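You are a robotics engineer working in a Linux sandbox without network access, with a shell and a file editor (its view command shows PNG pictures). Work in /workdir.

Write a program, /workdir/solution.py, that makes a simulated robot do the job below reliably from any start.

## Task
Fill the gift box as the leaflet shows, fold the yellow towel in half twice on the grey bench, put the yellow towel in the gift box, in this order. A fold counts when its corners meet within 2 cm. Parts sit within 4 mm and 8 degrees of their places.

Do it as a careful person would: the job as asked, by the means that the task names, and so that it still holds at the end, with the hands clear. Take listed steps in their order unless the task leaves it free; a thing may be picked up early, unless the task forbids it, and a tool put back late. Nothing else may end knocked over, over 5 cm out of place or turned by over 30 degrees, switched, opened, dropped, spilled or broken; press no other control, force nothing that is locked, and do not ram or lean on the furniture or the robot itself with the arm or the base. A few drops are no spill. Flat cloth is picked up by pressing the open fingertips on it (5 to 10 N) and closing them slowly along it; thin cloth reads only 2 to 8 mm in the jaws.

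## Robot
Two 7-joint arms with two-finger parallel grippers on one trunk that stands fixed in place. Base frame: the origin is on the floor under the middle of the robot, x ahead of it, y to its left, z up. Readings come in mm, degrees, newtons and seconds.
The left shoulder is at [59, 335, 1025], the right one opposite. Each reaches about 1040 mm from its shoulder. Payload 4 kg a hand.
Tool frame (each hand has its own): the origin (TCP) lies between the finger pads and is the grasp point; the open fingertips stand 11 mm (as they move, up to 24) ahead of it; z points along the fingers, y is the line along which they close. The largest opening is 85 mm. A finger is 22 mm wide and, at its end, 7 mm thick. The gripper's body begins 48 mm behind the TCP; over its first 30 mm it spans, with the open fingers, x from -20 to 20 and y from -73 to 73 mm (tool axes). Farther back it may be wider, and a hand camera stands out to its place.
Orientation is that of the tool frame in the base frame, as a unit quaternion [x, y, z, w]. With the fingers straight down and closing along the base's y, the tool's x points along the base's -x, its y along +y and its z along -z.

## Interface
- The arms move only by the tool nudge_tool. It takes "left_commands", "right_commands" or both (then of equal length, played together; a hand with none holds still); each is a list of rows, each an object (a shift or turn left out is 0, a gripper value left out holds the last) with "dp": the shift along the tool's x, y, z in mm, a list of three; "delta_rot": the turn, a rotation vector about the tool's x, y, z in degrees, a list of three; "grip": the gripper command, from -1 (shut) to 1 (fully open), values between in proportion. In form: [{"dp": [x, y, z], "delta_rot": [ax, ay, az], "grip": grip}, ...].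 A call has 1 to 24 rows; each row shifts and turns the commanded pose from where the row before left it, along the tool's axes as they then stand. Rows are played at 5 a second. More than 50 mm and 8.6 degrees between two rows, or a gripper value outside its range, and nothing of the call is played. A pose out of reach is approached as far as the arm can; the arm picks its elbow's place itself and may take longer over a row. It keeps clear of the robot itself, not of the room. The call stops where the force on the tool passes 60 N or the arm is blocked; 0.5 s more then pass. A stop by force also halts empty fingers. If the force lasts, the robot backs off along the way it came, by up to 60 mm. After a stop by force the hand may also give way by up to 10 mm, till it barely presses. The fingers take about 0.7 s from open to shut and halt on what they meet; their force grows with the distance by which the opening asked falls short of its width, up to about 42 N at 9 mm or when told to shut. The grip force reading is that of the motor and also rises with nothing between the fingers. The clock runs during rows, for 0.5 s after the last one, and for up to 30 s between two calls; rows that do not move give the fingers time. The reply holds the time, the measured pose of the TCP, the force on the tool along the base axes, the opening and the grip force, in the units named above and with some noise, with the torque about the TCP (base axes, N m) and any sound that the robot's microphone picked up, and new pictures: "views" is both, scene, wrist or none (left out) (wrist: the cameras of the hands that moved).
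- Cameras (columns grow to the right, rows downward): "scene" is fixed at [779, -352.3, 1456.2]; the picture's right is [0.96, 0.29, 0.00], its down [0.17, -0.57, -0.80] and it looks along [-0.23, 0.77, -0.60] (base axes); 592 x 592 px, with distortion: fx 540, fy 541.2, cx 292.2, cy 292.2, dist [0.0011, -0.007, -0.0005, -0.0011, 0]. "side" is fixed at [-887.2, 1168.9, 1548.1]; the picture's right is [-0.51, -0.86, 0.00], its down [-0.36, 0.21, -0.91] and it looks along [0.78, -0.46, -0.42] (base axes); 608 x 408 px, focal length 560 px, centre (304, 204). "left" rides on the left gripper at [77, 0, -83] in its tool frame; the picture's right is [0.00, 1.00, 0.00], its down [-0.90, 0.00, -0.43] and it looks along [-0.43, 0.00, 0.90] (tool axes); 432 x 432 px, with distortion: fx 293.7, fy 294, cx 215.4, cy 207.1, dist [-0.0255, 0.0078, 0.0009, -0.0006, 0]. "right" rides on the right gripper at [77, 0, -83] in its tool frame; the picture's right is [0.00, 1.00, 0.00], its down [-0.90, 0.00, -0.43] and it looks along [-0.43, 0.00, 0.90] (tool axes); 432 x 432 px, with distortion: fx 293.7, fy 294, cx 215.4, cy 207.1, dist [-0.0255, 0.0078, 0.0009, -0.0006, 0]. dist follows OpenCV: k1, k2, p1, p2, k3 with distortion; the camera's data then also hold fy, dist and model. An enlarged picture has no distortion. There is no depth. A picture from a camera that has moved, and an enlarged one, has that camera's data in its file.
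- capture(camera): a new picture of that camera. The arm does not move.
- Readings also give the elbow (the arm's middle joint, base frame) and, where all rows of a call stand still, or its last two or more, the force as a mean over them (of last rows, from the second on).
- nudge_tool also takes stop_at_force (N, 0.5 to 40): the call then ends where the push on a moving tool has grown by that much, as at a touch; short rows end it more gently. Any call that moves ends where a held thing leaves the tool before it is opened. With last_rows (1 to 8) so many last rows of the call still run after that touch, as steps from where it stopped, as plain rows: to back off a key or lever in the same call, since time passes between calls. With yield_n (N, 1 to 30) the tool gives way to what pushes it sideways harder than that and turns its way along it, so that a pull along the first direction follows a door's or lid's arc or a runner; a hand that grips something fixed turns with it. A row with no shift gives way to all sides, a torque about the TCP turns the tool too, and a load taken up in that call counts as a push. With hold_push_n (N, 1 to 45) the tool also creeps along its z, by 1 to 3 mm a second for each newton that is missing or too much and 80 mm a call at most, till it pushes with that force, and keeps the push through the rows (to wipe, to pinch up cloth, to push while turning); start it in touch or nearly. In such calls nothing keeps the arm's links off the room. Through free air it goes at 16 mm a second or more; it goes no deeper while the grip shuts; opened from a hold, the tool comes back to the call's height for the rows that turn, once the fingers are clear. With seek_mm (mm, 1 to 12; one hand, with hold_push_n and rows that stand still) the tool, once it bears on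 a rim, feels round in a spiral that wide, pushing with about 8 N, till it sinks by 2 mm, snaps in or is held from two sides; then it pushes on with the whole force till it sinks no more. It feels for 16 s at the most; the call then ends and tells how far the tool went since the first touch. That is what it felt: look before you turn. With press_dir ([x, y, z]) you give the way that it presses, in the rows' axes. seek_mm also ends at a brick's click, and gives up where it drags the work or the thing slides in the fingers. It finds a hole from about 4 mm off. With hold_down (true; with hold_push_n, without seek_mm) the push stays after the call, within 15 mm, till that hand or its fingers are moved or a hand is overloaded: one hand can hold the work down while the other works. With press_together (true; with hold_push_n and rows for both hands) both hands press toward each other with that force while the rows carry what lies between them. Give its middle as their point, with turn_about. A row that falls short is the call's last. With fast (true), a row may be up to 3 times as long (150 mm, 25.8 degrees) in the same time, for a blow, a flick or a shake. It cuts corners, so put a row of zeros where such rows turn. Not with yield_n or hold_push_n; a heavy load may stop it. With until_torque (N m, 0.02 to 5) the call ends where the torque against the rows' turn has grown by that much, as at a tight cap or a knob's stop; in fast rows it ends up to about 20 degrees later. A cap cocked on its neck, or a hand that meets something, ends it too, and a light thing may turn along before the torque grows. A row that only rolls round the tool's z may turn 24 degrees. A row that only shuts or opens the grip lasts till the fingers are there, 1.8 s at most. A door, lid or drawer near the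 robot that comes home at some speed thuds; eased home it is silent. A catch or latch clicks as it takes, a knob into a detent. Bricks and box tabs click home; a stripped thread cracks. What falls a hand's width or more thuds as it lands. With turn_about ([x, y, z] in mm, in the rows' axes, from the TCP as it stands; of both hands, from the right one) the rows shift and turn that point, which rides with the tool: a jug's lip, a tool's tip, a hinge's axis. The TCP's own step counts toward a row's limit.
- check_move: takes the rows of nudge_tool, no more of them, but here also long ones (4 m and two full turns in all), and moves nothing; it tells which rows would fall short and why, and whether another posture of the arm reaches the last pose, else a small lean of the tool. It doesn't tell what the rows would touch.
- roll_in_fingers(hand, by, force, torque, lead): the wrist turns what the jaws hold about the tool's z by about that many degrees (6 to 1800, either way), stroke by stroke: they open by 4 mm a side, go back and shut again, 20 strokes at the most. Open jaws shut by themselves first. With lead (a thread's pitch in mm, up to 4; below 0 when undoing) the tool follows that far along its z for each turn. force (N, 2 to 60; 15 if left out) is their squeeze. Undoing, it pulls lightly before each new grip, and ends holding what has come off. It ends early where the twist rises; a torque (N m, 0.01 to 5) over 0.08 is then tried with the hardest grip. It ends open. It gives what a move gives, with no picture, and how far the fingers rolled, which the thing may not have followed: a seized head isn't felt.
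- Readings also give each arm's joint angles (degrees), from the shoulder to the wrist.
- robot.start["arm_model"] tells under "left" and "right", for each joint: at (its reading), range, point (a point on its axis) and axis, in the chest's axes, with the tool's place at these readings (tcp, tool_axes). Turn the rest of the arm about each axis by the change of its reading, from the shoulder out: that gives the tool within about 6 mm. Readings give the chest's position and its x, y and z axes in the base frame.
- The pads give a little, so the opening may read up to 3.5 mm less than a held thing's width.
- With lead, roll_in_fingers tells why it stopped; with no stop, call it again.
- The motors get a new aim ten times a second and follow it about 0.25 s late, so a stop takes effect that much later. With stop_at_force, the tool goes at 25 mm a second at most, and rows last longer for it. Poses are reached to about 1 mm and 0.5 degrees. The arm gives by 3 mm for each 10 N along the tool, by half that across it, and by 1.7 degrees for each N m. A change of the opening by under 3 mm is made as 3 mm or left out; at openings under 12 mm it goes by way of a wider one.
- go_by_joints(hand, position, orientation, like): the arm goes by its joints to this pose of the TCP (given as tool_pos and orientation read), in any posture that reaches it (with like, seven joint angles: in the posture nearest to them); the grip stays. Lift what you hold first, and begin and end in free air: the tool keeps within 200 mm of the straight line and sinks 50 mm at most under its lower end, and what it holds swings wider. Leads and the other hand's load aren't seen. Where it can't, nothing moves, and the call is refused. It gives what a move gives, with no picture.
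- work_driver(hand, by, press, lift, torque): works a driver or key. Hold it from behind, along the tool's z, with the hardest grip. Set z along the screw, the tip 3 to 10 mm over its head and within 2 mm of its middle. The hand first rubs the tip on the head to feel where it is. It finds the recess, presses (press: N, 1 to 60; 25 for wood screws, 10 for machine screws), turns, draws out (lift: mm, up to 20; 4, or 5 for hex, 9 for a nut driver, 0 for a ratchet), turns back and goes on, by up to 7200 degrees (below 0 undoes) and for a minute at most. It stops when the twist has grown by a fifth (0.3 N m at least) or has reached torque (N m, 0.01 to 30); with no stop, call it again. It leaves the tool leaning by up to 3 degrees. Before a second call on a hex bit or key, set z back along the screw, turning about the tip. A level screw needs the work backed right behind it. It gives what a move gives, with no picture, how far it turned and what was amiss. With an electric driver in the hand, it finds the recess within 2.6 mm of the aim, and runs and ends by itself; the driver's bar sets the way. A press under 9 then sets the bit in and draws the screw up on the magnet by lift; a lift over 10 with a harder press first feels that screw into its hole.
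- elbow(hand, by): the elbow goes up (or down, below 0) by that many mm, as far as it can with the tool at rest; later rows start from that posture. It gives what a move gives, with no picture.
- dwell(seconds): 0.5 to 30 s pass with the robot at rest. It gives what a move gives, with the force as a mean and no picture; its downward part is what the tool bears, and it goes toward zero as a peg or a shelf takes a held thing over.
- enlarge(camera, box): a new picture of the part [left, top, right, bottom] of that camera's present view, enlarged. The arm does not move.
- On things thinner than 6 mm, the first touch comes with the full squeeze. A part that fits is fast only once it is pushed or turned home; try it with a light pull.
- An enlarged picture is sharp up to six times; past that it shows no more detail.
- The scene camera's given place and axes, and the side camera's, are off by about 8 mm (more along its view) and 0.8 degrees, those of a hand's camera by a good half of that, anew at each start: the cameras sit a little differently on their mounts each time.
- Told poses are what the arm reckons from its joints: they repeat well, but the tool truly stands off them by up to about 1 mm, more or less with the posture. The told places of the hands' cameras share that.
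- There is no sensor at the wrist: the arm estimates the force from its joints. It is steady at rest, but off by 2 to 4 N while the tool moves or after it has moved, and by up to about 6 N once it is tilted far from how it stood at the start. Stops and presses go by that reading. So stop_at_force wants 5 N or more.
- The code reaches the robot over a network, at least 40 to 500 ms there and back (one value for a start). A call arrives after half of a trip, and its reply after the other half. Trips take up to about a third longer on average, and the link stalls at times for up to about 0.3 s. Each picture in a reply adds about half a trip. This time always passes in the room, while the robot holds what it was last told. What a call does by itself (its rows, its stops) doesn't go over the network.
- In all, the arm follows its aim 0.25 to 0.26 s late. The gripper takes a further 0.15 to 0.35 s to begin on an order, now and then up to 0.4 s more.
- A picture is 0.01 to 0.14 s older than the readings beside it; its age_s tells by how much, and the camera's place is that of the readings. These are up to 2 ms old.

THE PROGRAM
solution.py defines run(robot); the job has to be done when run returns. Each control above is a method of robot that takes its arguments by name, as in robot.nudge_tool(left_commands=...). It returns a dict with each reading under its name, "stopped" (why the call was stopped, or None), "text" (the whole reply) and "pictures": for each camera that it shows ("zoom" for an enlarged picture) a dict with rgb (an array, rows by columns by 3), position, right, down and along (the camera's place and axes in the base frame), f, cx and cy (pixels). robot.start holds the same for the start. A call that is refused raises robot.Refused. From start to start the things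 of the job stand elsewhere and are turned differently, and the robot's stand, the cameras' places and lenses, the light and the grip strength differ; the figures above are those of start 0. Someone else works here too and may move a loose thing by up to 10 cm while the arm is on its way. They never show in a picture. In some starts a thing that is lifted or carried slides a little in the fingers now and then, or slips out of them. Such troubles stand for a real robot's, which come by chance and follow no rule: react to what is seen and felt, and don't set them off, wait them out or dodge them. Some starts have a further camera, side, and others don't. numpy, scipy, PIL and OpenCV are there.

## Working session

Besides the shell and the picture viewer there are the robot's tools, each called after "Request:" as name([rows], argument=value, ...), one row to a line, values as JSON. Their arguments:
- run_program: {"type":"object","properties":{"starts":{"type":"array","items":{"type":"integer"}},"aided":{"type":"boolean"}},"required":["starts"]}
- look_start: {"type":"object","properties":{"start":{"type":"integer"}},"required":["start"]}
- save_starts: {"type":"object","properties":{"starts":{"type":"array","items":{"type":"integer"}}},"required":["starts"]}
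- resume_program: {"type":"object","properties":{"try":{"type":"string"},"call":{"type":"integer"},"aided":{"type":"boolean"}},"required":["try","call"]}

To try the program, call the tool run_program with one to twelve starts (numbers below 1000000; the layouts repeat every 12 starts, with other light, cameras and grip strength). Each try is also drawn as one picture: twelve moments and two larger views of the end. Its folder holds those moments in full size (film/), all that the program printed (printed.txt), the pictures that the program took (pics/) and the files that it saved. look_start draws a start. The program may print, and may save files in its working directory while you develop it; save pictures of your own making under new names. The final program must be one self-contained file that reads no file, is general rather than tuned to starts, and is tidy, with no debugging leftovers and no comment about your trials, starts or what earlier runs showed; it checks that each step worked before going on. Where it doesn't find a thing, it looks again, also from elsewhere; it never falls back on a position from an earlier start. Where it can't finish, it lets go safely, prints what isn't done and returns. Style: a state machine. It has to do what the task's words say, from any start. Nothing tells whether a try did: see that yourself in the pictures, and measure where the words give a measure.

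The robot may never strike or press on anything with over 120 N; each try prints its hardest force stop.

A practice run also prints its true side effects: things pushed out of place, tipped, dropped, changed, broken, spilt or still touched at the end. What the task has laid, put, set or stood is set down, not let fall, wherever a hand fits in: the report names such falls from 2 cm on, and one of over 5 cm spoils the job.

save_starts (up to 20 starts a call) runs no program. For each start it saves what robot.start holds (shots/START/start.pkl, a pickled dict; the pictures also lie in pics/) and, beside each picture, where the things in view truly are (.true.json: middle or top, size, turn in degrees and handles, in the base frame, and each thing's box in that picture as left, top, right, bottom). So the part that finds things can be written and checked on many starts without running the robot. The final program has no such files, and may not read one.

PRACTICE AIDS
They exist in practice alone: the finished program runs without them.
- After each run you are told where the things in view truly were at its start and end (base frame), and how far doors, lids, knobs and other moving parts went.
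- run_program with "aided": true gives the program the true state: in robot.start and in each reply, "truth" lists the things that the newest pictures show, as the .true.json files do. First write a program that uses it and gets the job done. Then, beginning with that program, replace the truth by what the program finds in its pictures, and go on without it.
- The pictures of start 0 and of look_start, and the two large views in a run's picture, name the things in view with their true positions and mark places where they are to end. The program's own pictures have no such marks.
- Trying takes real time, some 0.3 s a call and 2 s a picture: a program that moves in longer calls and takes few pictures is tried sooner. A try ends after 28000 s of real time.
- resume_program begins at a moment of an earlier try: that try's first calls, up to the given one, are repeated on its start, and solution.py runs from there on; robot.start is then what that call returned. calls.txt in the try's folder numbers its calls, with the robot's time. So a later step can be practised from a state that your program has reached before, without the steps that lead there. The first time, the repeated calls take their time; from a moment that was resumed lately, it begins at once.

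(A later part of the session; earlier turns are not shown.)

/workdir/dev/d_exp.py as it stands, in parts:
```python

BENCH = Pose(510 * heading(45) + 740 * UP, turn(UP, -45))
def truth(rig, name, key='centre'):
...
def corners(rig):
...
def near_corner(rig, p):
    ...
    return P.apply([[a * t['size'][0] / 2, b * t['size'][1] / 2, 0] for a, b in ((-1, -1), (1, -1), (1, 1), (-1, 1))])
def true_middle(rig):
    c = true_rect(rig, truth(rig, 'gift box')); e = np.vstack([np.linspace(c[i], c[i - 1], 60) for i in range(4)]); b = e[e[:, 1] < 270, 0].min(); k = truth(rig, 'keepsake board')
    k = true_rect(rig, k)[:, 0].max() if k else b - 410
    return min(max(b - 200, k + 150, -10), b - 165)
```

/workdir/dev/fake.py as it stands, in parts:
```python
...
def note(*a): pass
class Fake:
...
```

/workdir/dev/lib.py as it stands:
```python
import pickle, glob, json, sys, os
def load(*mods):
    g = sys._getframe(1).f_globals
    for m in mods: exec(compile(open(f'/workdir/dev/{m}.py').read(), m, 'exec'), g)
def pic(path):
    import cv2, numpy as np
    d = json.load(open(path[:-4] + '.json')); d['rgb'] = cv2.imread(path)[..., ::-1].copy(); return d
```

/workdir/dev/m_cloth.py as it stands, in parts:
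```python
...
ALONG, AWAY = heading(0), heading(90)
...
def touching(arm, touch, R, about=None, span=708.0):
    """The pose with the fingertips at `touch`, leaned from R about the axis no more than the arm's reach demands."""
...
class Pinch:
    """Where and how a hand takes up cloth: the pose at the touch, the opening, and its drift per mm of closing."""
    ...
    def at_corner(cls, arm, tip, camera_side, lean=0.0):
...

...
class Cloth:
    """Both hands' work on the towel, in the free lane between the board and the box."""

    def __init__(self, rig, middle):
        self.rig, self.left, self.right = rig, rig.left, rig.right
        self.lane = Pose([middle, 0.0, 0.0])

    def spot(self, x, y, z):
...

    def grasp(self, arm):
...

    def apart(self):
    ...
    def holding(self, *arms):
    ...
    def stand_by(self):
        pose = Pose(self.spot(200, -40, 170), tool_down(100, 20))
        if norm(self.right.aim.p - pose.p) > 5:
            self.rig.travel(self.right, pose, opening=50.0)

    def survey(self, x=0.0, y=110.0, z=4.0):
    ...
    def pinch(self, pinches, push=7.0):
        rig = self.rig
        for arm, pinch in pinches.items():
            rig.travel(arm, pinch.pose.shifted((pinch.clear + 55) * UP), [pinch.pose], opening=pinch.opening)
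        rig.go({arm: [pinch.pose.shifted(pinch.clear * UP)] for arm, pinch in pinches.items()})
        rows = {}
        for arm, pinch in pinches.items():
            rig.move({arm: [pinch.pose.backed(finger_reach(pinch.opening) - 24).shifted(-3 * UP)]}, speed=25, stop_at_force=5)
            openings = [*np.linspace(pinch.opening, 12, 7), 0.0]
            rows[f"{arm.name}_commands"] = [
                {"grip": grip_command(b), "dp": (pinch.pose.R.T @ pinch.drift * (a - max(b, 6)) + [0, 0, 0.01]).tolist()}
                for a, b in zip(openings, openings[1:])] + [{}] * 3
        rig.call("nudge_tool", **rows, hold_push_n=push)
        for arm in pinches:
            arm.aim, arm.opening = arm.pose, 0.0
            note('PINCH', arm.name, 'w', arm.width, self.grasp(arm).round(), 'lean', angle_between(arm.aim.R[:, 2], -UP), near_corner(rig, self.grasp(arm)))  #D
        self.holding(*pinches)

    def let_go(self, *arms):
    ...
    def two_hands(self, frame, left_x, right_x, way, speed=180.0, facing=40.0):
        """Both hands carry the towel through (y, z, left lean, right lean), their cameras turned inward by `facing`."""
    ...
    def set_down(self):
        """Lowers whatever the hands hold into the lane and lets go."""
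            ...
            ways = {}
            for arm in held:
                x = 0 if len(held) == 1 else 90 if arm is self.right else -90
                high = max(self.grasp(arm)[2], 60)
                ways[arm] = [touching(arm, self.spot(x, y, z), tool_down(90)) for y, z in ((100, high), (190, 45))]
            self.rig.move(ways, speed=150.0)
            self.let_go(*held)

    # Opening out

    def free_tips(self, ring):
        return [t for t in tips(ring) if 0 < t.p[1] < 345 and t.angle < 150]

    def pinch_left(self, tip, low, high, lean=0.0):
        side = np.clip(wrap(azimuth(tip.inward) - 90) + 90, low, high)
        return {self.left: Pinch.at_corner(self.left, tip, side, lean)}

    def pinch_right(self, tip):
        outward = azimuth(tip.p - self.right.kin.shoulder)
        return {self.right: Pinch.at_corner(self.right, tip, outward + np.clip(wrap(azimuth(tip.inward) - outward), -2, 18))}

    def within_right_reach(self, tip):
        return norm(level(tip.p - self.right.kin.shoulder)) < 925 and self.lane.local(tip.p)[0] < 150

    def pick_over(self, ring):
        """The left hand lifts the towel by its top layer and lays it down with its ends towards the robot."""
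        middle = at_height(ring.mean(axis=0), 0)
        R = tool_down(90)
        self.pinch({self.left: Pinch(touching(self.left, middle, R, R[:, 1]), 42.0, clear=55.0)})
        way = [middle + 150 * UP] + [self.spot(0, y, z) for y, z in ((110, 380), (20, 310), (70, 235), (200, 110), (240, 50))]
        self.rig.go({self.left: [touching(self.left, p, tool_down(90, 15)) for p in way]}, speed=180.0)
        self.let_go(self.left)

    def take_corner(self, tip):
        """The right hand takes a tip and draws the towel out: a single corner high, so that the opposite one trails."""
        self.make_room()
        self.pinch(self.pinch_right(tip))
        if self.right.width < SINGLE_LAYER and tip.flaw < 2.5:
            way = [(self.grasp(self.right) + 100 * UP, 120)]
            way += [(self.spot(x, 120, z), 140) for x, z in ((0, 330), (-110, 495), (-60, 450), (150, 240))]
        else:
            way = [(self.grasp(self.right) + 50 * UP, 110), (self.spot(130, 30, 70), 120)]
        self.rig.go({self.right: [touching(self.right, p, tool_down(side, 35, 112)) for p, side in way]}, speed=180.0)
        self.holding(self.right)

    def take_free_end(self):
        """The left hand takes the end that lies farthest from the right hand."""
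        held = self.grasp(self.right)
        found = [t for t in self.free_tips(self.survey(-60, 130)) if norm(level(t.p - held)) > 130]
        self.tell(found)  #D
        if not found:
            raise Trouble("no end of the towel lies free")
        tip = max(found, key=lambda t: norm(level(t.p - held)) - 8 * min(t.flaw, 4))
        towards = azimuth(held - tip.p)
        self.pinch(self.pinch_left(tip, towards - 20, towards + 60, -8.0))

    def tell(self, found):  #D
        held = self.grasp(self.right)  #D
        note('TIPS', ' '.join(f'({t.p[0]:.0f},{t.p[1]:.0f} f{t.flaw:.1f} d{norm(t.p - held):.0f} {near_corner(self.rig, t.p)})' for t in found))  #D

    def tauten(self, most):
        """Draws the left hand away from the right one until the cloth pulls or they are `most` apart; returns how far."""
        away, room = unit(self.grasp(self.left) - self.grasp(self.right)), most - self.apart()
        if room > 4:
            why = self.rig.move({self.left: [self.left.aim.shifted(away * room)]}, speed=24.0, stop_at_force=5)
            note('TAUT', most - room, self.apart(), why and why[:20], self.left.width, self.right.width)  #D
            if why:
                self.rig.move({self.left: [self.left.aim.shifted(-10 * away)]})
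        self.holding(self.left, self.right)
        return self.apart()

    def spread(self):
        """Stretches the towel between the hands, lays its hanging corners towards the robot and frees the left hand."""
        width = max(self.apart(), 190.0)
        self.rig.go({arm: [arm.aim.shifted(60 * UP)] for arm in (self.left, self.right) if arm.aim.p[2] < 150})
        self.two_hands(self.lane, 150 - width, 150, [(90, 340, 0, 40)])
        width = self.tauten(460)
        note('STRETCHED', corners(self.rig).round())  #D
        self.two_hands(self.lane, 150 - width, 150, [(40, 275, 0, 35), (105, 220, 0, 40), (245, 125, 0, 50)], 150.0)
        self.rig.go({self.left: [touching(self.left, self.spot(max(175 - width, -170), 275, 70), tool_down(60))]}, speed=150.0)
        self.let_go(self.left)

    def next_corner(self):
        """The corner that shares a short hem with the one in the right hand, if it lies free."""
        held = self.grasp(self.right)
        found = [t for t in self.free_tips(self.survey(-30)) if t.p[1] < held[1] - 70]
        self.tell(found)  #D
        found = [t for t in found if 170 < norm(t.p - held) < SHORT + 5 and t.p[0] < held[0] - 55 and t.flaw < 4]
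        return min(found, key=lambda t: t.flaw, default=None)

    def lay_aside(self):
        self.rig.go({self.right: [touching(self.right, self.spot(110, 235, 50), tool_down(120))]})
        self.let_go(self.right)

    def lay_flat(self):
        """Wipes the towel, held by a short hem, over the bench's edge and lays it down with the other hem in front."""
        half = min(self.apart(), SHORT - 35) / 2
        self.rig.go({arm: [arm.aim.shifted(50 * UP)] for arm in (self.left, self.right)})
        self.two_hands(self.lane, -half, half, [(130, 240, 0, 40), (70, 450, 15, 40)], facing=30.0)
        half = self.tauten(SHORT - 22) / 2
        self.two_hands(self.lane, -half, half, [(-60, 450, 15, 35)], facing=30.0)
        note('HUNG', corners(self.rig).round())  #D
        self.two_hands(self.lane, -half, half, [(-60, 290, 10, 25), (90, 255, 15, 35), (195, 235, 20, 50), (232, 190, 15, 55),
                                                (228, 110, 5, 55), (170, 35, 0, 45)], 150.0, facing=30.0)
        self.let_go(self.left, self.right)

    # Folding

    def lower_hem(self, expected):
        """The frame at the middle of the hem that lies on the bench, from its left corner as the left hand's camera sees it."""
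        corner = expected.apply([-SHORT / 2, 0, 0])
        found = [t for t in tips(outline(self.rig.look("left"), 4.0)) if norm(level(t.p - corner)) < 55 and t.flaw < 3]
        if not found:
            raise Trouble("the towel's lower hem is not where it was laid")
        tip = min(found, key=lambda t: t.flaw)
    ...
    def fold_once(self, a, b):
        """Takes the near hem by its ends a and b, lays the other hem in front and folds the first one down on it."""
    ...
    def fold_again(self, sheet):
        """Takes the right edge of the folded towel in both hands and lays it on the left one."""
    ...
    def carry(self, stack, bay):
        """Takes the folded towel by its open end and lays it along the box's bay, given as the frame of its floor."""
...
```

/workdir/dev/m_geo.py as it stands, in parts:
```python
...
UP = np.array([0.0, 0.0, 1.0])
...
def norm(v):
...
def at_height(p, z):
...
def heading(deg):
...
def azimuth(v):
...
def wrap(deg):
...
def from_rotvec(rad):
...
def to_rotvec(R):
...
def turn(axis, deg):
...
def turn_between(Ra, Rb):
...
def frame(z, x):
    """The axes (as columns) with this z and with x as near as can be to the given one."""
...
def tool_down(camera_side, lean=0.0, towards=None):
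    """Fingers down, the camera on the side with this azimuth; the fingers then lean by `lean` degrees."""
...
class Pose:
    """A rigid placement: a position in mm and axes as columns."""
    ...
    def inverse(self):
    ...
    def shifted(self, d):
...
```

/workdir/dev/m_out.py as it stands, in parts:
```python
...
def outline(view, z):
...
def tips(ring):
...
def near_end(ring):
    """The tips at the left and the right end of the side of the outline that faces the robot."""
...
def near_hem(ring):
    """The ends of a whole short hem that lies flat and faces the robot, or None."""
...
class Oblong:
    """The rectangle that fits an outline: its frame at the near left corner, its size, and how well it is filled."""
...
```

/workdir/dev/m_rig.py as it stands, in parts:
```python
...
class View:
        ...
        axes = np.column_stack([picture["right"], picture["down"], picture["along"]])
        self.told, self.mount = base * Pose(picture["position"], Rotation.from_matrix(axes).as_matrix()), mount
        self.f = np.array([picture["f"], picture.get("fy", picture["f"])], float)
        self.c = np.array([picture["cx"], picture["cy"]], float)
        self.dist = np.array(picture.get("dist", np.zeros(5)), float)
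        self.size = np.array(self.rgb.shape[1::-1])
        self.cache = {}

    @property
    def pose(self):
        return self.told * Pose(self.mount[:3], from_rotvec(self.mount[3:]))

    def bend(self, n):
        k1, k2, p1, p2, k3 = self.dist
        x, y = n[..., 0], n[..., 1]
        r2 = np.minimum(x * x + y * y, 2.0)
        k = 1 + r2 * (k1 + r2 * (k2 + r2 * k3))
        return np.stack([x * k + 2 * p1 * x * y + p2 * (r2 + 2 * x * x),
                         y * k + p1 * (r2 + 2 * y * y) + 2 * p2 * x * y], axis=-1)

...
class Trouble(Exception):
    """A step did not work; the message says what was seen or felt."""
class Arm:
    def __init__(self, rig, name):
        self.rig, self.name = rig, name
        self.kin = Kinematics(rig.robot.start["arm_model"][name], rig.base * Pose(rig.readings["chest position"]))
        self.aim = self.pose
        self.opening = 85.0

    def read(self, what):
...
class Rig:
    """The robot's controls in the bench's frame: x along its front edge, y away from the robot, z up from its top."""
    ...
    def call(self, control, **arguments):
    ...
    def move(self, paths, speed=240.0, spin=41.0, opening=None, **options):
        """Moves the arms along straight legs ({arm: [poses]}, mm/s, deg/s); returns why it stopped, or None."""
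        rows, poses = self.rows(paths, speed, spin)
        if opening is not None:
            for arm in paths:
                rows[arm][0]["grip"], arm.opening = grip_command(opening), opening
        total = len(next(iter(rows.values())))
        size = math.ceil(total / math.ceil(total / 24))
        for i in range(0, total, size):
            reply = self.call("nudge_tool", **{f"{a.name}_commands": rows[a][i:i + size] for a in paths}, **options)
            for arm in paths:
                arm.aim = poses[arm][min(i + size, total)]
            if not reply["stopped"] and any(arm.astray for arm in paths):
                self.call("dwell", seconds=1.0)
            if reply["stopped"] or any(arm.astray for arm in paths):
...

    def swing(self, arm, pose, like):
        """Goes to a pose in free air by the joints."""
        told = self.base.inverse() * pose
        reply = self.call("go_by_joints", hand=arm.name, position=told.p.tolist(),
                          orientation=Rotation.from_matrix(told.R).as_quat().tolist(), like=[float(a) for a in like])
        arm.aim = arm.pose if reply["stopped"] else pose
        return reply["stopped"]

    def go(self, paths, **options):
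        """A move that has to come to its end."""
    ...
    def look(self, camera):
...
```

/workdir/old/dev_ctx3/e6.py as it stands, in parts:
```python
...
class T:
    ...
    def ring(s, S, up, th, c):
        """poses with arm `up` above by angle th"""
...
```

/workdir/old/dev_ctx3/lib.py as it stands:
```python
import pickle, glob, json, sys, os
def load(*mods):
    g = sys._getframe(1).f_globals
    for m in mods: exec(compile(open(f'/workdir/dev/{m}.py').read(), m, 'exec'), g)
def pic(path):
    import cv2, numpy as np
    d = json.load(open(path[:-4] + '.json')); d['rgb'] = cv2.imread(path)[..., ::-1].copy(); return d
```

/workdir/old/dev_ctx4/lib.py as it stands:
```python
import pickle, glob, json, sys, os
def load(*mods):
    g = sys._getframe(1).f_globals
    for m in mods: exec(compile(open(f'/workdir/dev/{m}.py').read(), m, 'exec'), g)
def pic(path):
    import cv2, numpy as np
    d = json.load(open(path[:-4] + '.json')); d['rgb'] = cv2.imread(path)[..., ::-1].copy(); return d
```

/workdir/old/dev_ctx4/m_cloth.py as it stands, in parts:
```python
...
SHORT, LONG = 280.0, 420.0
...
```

View /workdir/v/a.png

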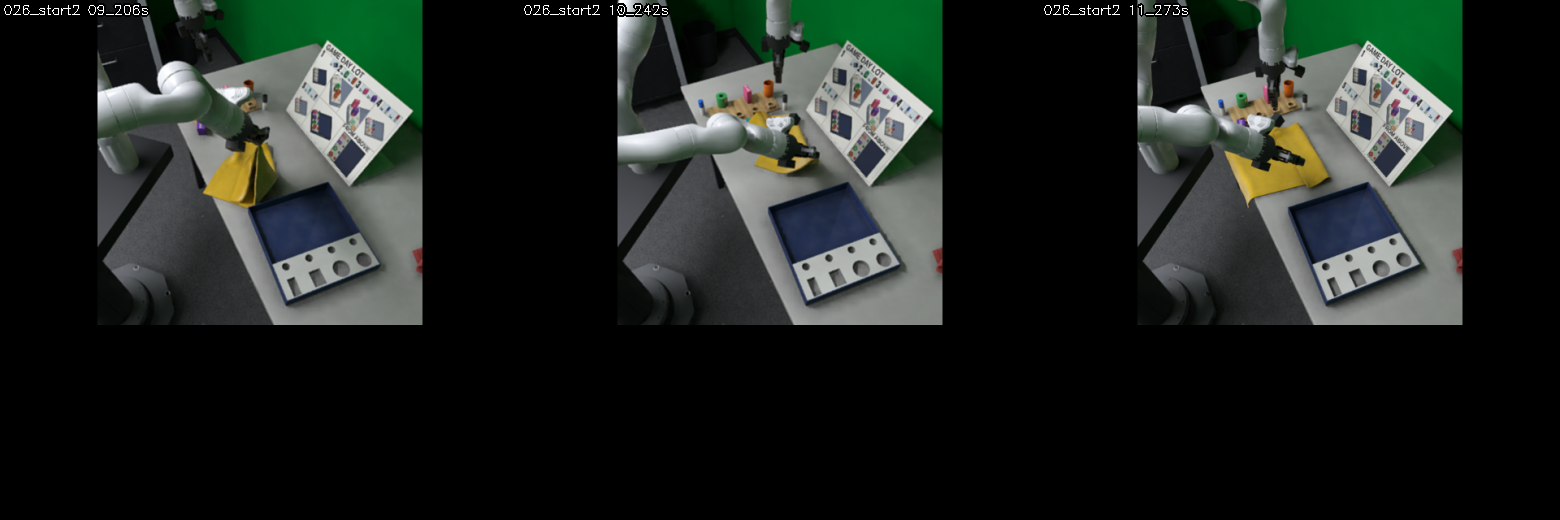

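```bash
cd /workdir/dev; cat > t_drift.py <<'E'
from lib import *
load('m_geo','d_exp')
log=pickle.load(open(f'/workdir/runs/{sys.argv[1]}/log.pkl','rb')); h=sys.argv[2]
def P(r): return BENCH.inverse()*Pose(r[h+'_tool_pos'],Rotation.from_quat(r[h+'_orientation']).as_matrix())
aim=P(log[0][2])
for i,(n,k,r) in enumerate(log):
    if h+'_tool_pos' not in r: continue
    rows=k.get(h+'_commands')
    if rows:
        for w in rows: aim=aim*Pose(w.get('dp',[0,0,0]),from_rotvec(np.radians(w.get('delta_rot',[0,0,0]))))
    m=P(r)
    if rows and int(sys.argv[3])<=i<=int(sys.argv[4]): print(i,len(rows),[a for a in k if 'comm' not in a],(m.p-aim.p).round(1),np.degrees(to_rotvec(m.R@aim.R.T)).round(1),(r['stopped'] or '')[:12],np.round(r[h+'_joint angles']).astype(int),(BENCH.R.T@r[h+'_force']).round())
    if rows and (r['stopped'] or 'hold_push_n' in k) or k.get('hand')==h: aim=m
E
python3 t_drift.py 026_start0 right 0 53; python3 t_drift.py 026_start11 right 0 12;  python3 t_drift.py 026_start0 left 0 30
```

```text
1 16 [] [ 0.5  0.2 -0.5] [-0.1 -0.1  0.1]  [ 66  43  27  75 -28  47  22] [ 0. -1. -1.]
5 5 [] [ 0.9  0.1 -0.6] [-0.2 -0.1  0.2]  [ 59  71  18  23 -31  60  30] [ 2. -2. -0.]
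6 2 [] [0.2 0.3 0.2] [-0.2 -0.   0.2]  [ 59  74  16  28 -32  53  33] [ 2. -3. -1.]
7 11 ['stop_at_force'] [ 0.2 -0.1  6.9] [-0.1  0.1  0.1] stopped in r [ 59  77  15  29 -32  49  34] [ 2. -3.  0.]
8 10 ['hold_push_n'] [-1.9  3.9  1.7] [ 0.6 -0.1 -0. ]  [ 59  77  15  29 -32  48  34] [ 2. -4.  6.]
9 6 [] [ 0.4 -1.4 -6.5] [-0.5 -0.2 -0.1]  [ 56  51   3  79 -31  18  48] [ 0. -1. -1.]
16 2 [] [-0.8 -0.9 -6.8] [-0.6 -0.3 -0.1]  [ 58  46   7  76 -29  26  43] [ 3. -2. -2.]
17 12 [] [-0.6  0.6 -7.3] [-0.5  0.  -0.3]  [ 68  44  25  46 -13  53  33] [ 1. -1. -1.]
21 12 [] [-8.  -1.9 -8.6] [-0.4  0.2  0.5]  [ 62  73  23  32 -14  27  30] [-1. -0. -2.]
27 2 [] [-7.6 -2.6 -8.9] [-0.5  0.1  0.1]  [ 60  78  13  32 -21  23  28] [-0. -2. -2.]
28 1 [] [-7.4 -2.2 -8.1] [-0.4  0.   0.1]  [ 60  78  13  32 -21  23  28] [ 1. -1. -1.]
29 4 [] [-6.8 -1.8 -8. ] [-0.5  0.3  0.2]  [ 61  60  12  52 -23  20  34] [ 1. -2. -2.]
30 5 [] [-5.7 -1.5 -6.1] [-0.4  0.2  0.2]  [ 64  43  22  76 -23  46  19] [ 2. -2.  0.]
34 6 [] [-7.1 -1.8 -7. ] [-0.8  0.3  0.2]  [ 54  74   1  30 -30  36  38] [ 1. -3. -0.]
35 2 [] [-7.5 -2.7 -8.4] [-0.6  0.4  0.2]  [ 53  78  -1  31 -30  31  42] [ 1. -3. -1.]
36 11 ['stop_at_force'] [-6.8 -2.8  3.3] [-0.2  0.2  0.1] stopped in r [ 54  81  -1  30 -33  28  45] [ 1. -2.  1.]
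37 10 ['hold_push_n'] [-1.   6.4  1.7] [ 0.3 -0.1 -0.2]  [ 54  83   0  27 -33  29  44] [ 4. -4.  7.]
38 14 [] [ 0.   1.5 -7.3] [-0.8  0.1  0.3]  [ 72  48  16  34 -18  44  34] [ 2. -2. -3.]
39 14 [] [-1.1  0.3 -6.3] [-0.8  0.2  0.2]  [ 54  54   9  38 -21  55  51] [ 2. -2. -2.]
48 11 [] [-0.3  2.3 -6.2] [-0.8  0.1  0.1]  [ 66  44  22  45 -10  54  32] [ 1. -1. -3.]
52 12 [] [-14.1  -2.2  -7.4] [-0.9  0.8  0.8]  [ 62  73  20  30 -11  28  28] [-1. -2. -1.]
1 16 [] [0.7 0.2 0.2] [-0.1 -0.1 -0.3]  [ 64  43  28  76 -30  48  25] [ 0.  0. -1.]
5 6 [] [ 0.2  0.  -0.7] [-0.2 -0.2 -0.1]  [ 58  73  19  28 -34  49  28] [-1. -1. -3.]
6 2 [] [ 0.2 -0.   0. ] [-0.1 -0.2 -0.1]  [ 58  76  17  31 -35  43  31] [-1. -1. -3.]
7 6 ['stop_at_force'] [0.5 0.7 3.1] [ 0.2 -0.2 -0.1] stopped in r [ 58  78  16  30 -35  41  31] [-1. -1. -2.]
8 10 ['hold_push_n'] [-6.8  5.8  1.8] [0.3 0.7 0.3]  [ 58  80  16  26 -35  43  31] [-3. -6.  6.]
9 14 [] [  0.3   3.2 -13.4] [-0.7 -0.6 -0.3]  [ 74  47  21  35 -22  44  35] [ 0. -2. -5.]
12 20 [] [  4.    0.1 -10.9] [-0.1 -0.6 -0.1]  [ 67  75  23  34 -35  29   0] [-1. -1. -2.]
2 17 [] [-0.3 -0.3 -0.2] [0.  0.1 0. ]  [ -5   2   5 109  13  55 -42] [-1.  0.  0.]
4 6 [] [0.7 0.1 0.1] [ 0.  -0.1  0.1]  [-32   5  34 108  -7  59  23] [-0.  1.  2.]
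10 5 [] [-0.1  0.8  0. ] [-0.4 -0.1  0.2]  [-10   0  12 111   9  53 -28] [ 1. -1.  1.]
12 17 [] [-0.2  0.5  0. ] [ 0.1 -0.4  0.3]  [-27  43 -10  79  17  57 101] [-1. -1.  1.]
13 2 [] [-0.5 -0.1  0.2] [-0.  -0.3  0.3]  [-26  47  -9  82  18  50  99] [-0.  0.  1.]
14 11 ['stop_at_force'] [0.1 0.4 3.1] [-0.  -0.3  0.3] stopped in r [-26  51  -8  84  19  44  97] [0. 0. 2.]
15 10 ['hold_push_n'] [-0.1  0.3  3.2] [-0.   0.4 -0.1]  [-25  51  -8  83  19  45  97] [-2. -1.  6.]
16 2 [] [ 0.5 -0.8 -3.8] [-0.1 -0.1  0. ]  [-26  46  -9  81  18  52  99] [ 0. -1. -0.]
17 12 [] [-0.4  0.2 -3.8] [-0.3 -0.2 -0.2]  [-32   2   8  95   0  84  35] [ 0. -0.  0.]
18 17 ['stop_at_force'] [-1.4  0.2 -4.8] [-0.4 -0.3 -0.2]  [-39   2  15  95  -1  84  50] [1. 1. 0.]
19 17 ['stop_at_force'] [38.4  0.5 -4.8] [-0.3 -0.3 -0.1] stopped in r [-43   3  19  94  -1  84  58] [ 2. -0. -0.]
20 1 [] [-1.  -0.6  0.4] [0.1 0.1 0.1]  [-42   3  18  94  -1  84  56] [ 0. -0. -1.]
21 12 [] [-2.7  0.   1.8] [0.4 0.1 0. ]  [-45  33  16  93 -10  56  59] [ 2. -0.  0.]
22 4 [] [-2.6  0.2  1.7] [ 0.4  0.3 -0.1]  [-34  40  17  91 -14  50  41] [ 0. -0. -0.]
23 1 [] [-2.4  0.3  1.6] [0.4 0.1 0.2]  [-34  40  17  91 -14  50  41] [-0. -1.  1.]
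24 4 [] [-2.1  0.1  0.6] [0.4 0.1 0.2]  [-33  31  19  81 -10  69  37] [-0.  1.  1.]
25 5 [] [-1.4 -0.2  0.1] [ 0.6  0.  -0.1]  [  4  -1  17 112  12  54 -37] [ 0. -0.  0.]
```

```bash
cd /workdir/dev; python3 - <<'E'
import re
s=open('m_rig.py').read()
s=s.replace('''        self.aim = self.pose
        self.opening = 85.0''','''        self.opening = 85.0''')
s=s.replace('''    @property
    def astray(self):
        return norm(self.pose.p - self.aim.p) > 12 or turn_between(self.pose.R, self.aim.R) > 5
''','''    def misses(self, pose):
        return norm(self.pose.p - pose.p) > 22 or turn_between(self.pose.R, pose.R) > 6
''')
a=s.index('            for arm in paths:\n                arm.aim = poses'); b=s.index('    def swing')
s=s[:a]+'''            due = {arm: poses[arm][min(i + size, total)] for arm in paths}
            if not reply["stopped"] and any(arm.misses(due[arm]) for arm in paths):
                self.call("dwell", seconds=1.0)
            if reply["stopped"] or any(arm.misses(due[arm]) for arm in paths):
                return reply["stopped"] or "fell short"
        return None

'''+s[b:]
s=s.replace('''        reply = self.call("go_by_joints", hand=arm.name, position=told.p.tolist(),
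                          orientation=Rotation.from_matrix(told.R).as_quat().tolist(), like=[float(a) for a in like])
        arm.aim = arm.pose if reply["stopped"] else pose
        return reply["stopped"]
''','''        return self.call("go_by_joints", hand=arm.name, position=told.p.tolist(),
                         orientation=Rotation.from_matrix(told.R).as_quat().tolist(), like=[float(a) for a in like])["stopped"]
''')
s=s.replace('.aim','.pose')
open('m_rig.py','w').write(s)

s=open('m_cloth.py').read()
s=s.replace("arm.aim, arm.opening = arm.pose, 0.0","arm.opening = 0.0").replace('.aim','.pose')
s=s.replace('''    def __init__(self, rig, middle):
        self.rig, self.left, self.right = rig, rig.left, rig.right
        self.lane = Pose([middle, 0.0, 0.0])
''','''    def __init__(self, rig, board_edge, box_edge):
        self.rig, self.left, self.right = rig, rig.left, rig.right
        self.bounds = board_edge, box_edge
        self.lane = Pose([min(max(box_edge - 200, board_edge + 150, -10), box_edge - 165), 0.0, 0.0])
''')
s=s.replace('''        pose = Pose(self.spot(200, -40, 170), tool_down(100, 20))
        if norm(self.right.pose.p - pose.p) > 5:''','''        """The right hand waits before the bench with the front of the lane in its camera's view."""
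        pose = Pose(self.spot(175, -60, 170), tool_down(135, 38))
        if self.right.misses(pose):''')
a=s.index('    # Opening out'); b=s.index('    # Folding')
s=s[:a]+'''    # Opening out

    def free_tips(self, ring):
        return [t for t in tips(ring) if 0 < t.p[1] < 335 and t.angle < 150 and self.bounds[0] + 5 < t.p[0] < self.bounds[1] - 30]

    def tell(self, found):  #D
        held = self.grasp(self.right)  #D
        note('TIPS', ' '.join(f'({t.p[0]:.0f},{t.p[1]:.0f} f{t.flaw:.1f} d{norm(t.p - held):.0f} {near_corner(self.rig, t.p)})' for t in found))  #D

    def pinch_left(self, tip, low=20.0, high=160.0, lean=0.0):
        side = np.clip(wrap(azimuth(tip.inward) - 90) + 90, low, high)
        return {self.left: Pinch.at_corner(self.left, tip, side, lean)}

    def pinch_right(self, tip):
        outward = azimuth(tip.p - self.right.kin.shoulder)
        return {self.right: Pinch.at_corner(self.right, tip, outward + np.clip(wrap(azimuth(tip.inward) - outward), -2, 18))}

    def pinch_top(self, ring):
        R = tool_down(90)
        return {self.left: Pinch(touching(self.left, at_height(ring.mean(axis=0), 0), R, R[:, 1]), 42.0, clear=55.0)}

    def one_hand(self, way, speed=200.0):
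        """The left hand carries the towel along the lane through (y, z)."""
        self.rig.go({self.left: [touching(self.left, self.spot(-15, y, z), tool_down(60, 8, 90)) for y, z in way]}, speed=speed)
        self.holding(self.left)

    def wipe_end(self):
        """The left hand draws the hanging towel over the bench's edge, so that its lowest corner trails; returns that tip."""
        self.rig.go({self.left: [self.left.pose.shifted(130 * UP)]})
        self.one_hand([(130, 400), (60, 520), (-70, 520), (-70, 260)], 240.0)
        note('HANG', corners(self.rig).round())  #D
        y = 140.0
        self.one_hand([(y, 245)], 150.0)
        if outline(self.rig.look("right"), 4.0)[:, 1].min() < 25:
            y = 265.0
        drop = min(335 - y, 150)
        self.one_hand([(y, 245), (y + drop, 245 - drop)], 150.0)
        found = [t for t in self.free_tips(outline(self.rig.look("right"), 4.0)) if t.p[1] < 185]
        self.tell(found)  #D
        if not found:
            raise Trouble("no end of the towel lies free")
        return min(found, key=lambda t: t.p[1] + 8 * min(t.flaw, 4))

    def stretch(self):
        """Lifts the towel in both hands and draws them apart until it pulls; returns how far apart they are."""
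        self.rig.go({arm: [arm.pose.shifted(60 * UP)] for arm in (self.left, self.right) if arm.pose.p[2] < 150})
        width = max(self.apart(), 190.0)
        self.two_hands(self.lane, 140 - width, 140, [(110, 300, 0, 40), (60, 440, 5, 38)])
        if width < 450:
            away = self.left.pose.shifted((455 - width) * -ALONG)
            why = self.rig.move({self.left: [away]}, speed=24.0, stop_at_force=5)
            note('TAUT', width, self.apart(), why and why[:7], self.left.width, self.right.width, corners(self.rig).round())  #D
            if why:
                self.rig.move({self.left: [self.left.pose.shifted(8 * ALONG)]})
        self.holding(self.left, self.right)
        return self.apart()

    def lay_wide(self, width):
        """Wipes the stretched towel over the bench's edge, lays its hanging corners in front and frees the left hand."""
        depth = np.interp(width, [300, 455], [330, 215])
        self.two_hands(self.lane, 160 - width, 160, [(-65, 400, 0, 25), (-65, depth - 70, 0, 15)], 200.0)
        self.two_hands(self.lane, 160 - width, 160, [(170, depth - 80, 0, 40), (235, depth - 145, 0, 45)], 150.0)
        self.rig.go({self.left: [touching(self.left, self.spot(max(180 - width, -170), 265, 55), tool_down(60))]}, speed=150.0)
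        self.let_go(self.left)

    def next_corner(self):
        """The corner that shares a short hem with the one in the right hand, if it lies free."""
        held = self.grasp(self.right)
        found = [t for t in self.free_tips(self.survey(-20)) if t.p[1] < held[1] - 50]
        self.tell(found)  #D
        found = [t for t in found if 170 < norm(t.p - held) < SHORT + 5 and t.p[0] < held[0] - 70 and t.flaw < 2.5]
        return min(found, key=lambda t: t.flaw, default=None)

    def lay_aside(self):
        self.rig.go({self.right: [touching(self.right, self.spot(120, 230, 45), tool_down(120))]})
        self.let_go(self.right)

    def lay_flat(self, width):
        """Wipes the towel, held by a short hem, over the bench's edge and lays it down with the other hem in front."""
        half = width / 2
        self.two_hands(self.lane, -half, half, [(-60, 440, 15, 35), (-60, 290, 10, 25), (90, 255, 15, 35), (235, 215, 20, 55),
                                                (275, 158, 20, 62), (230, 135, 15, 55), (185, 85, 5, 45), (165, 35, 0, 42)], 150.0)
        self.let_go(self.left, self.right)

'''+s[b:]
open('m_cloth.py','w').write(s)
s=open('d_exp.py').read()
s=s.replace("def true_middle","def true_bounds").replace("return min(max(b - 200, k + 150, -10), b - 165)","return k, b")
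open('d_exp.py','w').write(s)
E
cat > e23.py <<'E'
def run(robot):
    rig = Rig(robot, BENCH)
    if 'scene' not in rig.lenses: rig.look('scene')
    s = Cloth(rig, *true_bounds(rig)); note('MIDDLE', s.lane.p[0], np.array(s.bounds))
    box = truth(rig, 'gift box'); bay = rig.base * Pose(at_height(box['centre'], 744), turn(UP, box['yaw'])) * Pose([49, 0, 0])
    state, rounds = 'open', 0
    while robot.clock < LIMIT + 70 * (state != 'open'):
        try:
            s.stand_by(); ring = s.survey(z=dict(open=4, once=9, twice=14)[state]); note('STATE', state, corners(rig).round())
            if state != 'open':
                o = Oblong(ring); note('OBLONG', o.frame.p, azimuth(o.frame.R[:, 0]), o.size, o.overall, str(round(o.fill, 3)))
                if state == 'once': s.fold_again(o); state = 'twice'; continue
                s.carry(o, bay); return
            hem = near_hem(ring); found = s.free_tips(ring); s.tell(found)
            if hem and hem[1][1] < 48:
                s.fold_once(*hem); state = 'once'; continue
            if hem and hem[1][1] < 150:
                a, b = near_end(ring); s.pinch({**s.pinch_left(a, 60, 100), **s.pinch_right(b)})
            else:
                rounds += 1
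                s.pinch(s.pinch_top(ring) if not found or rounds % 4 == 0 else s.pinch_left(min(found, key=lambda t: t.flaw)))
                s.pinch(s.pinch_right(s.wipe_end()))
            for turn_ in range(3):
                width = s.stretch()
                if width < SHORT + 5 and (turn_ or hem): s.lay_flat(width); break
                s.lay_wide(width); tip = s.next_corner() if turn_ < 2 else None
                if tip is None: s.lay_aside(); break
                s.pinch(s.pinch_left(tip, 140, 150, -15))
        except (Trouble, robot.Refused) as e:
            note('TROUBLE', e); s.set_down(); state = 'open'
LIMIT = 170
E
cat > t_f.py <<'E'
from fake import *
import fake
class T: 
    def __init__(s,p,a,f=0): s.p=np.array(p,float); s.inward=heading(a); s.flaw=f; s.angle=90
class O:
    def __init__(s,p,w,l): s.frame=Pose(p); s.size=np.array([w,l])
for n in map(int,sys.argv[1:]):
    f=Fake(n); rig=Rig(f,BENCH); s=Cloth(rig,*true_bounds(rig)); print(n,s.lane.p)
    box = truth(rig, 'gift box'); bay = rig.base * Pose(at_height(box['centre'], 744), turn(UP, box['yaw'])) * Pose([49, 0, 0])
    rig.look=lambda c:None; rig.look_at=lambda *a:None; fake.outline=lambda *a:np.zeros((2,3)); s.tell=lambda f:0
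    f.tag='stand'; s.stand_by(); s.survey(); f.tag='left'; s.pinch(s.pinch_left(T(s.spot(40,300,0),-80,5)))
    s.free_tips=lambda r:[T(s.spot(-20,50,0),90)]; f.tag='wipe'; t=s.wipe_end(); f.tag='right'; s.pinch(s.pinch_right(t))
    f.tag='stretch'; w=s.stretch(); f.tag='wide'; s.lay_wide(w); s.free_tips=lambda r:[T(s.spot(30,90,0),100)]; f.tag='D'; t=s.next_corner(); s.pinch(s.pinch_left(t,140,150,-15))
    f.tag='st2'; s.stretch(); f.tag='flat'; s.lay_flat(255); s.stand_by(); s.survey(); print(f.t)
    s.lower_hem=lambda e:e
    f.tag='f1'; s.fold_once(s.spot(-140,25,0),s.spot(140,25,0)); s.stand_by(); s.survey()
    f.tag='f2'; s.fold_again(O(s.spot(-145,20,0),282,208)); s.stand_by(); s.survey()
    f.tag='carry'; s.carry(O(s.spot(-145,20,0),145,208),bay); print(f.t)
E
python3 t_f.py 4 0 1
```

```text
4 [-61.1979248   0.          0.       ]
  tight wipe gap 248 slack 3 {'left': ([-72,-67,285],[-1,-18,0,125,6,67,-16]),'right': ([114,-60,170],[48,39,0,90,-52,31,83])}
104.0
  tight carry gap 326 slack 3 {'left': ([-147,33,18],[0,43,0,142,84,31,-37]),'right': ([260,-230,280],[46,17,0,92,-2,61,10])}
  tight carry gap 327 slack 3 {'left': ([-147,60,18],[-4,42,0,139,82,32,-29]),'right': ([260,-230,280],[46,17,0,92,-2,61,10])}
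188.40000000000003
0 [-10.   0.   0.]
104.0
  tight carry gap 326 slack 3 {'left': ([-99,33,18],[0,38,0,142,89,24,-41]),'right': ([260,-230,280],[46,17,0,92,-2,61,10])}
  tight carry gap 328 slack 3 {'left': ([-99,60,17],[-4,38,0,139,85,24,-33]),'right': ([260,-230,280],[46,17,0,92,-2,61,10])}
188.60000000000002
1 [76.93007805  0.          0.        ]
  tight wide gap 408 slack 3 {'left': ([-218,-65,169],[-54,-7,0,142,0,44,49]),'right': ([230,-63,170],[50,41,0,74,2,50,34])}
  tight wide gap 425 slack 3 {'left': ([-218,235,94],[-48,36,0,99,0,45,43]),'right': ([230,224,93],[49,74,0,32,5,29,33])}
103.80000000000001
187.80000000000004
```

```bash
cd /workdir; dev/mk m_out.py m_cloth.py e23.py
```

```text
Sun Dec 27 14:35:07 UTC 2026
```

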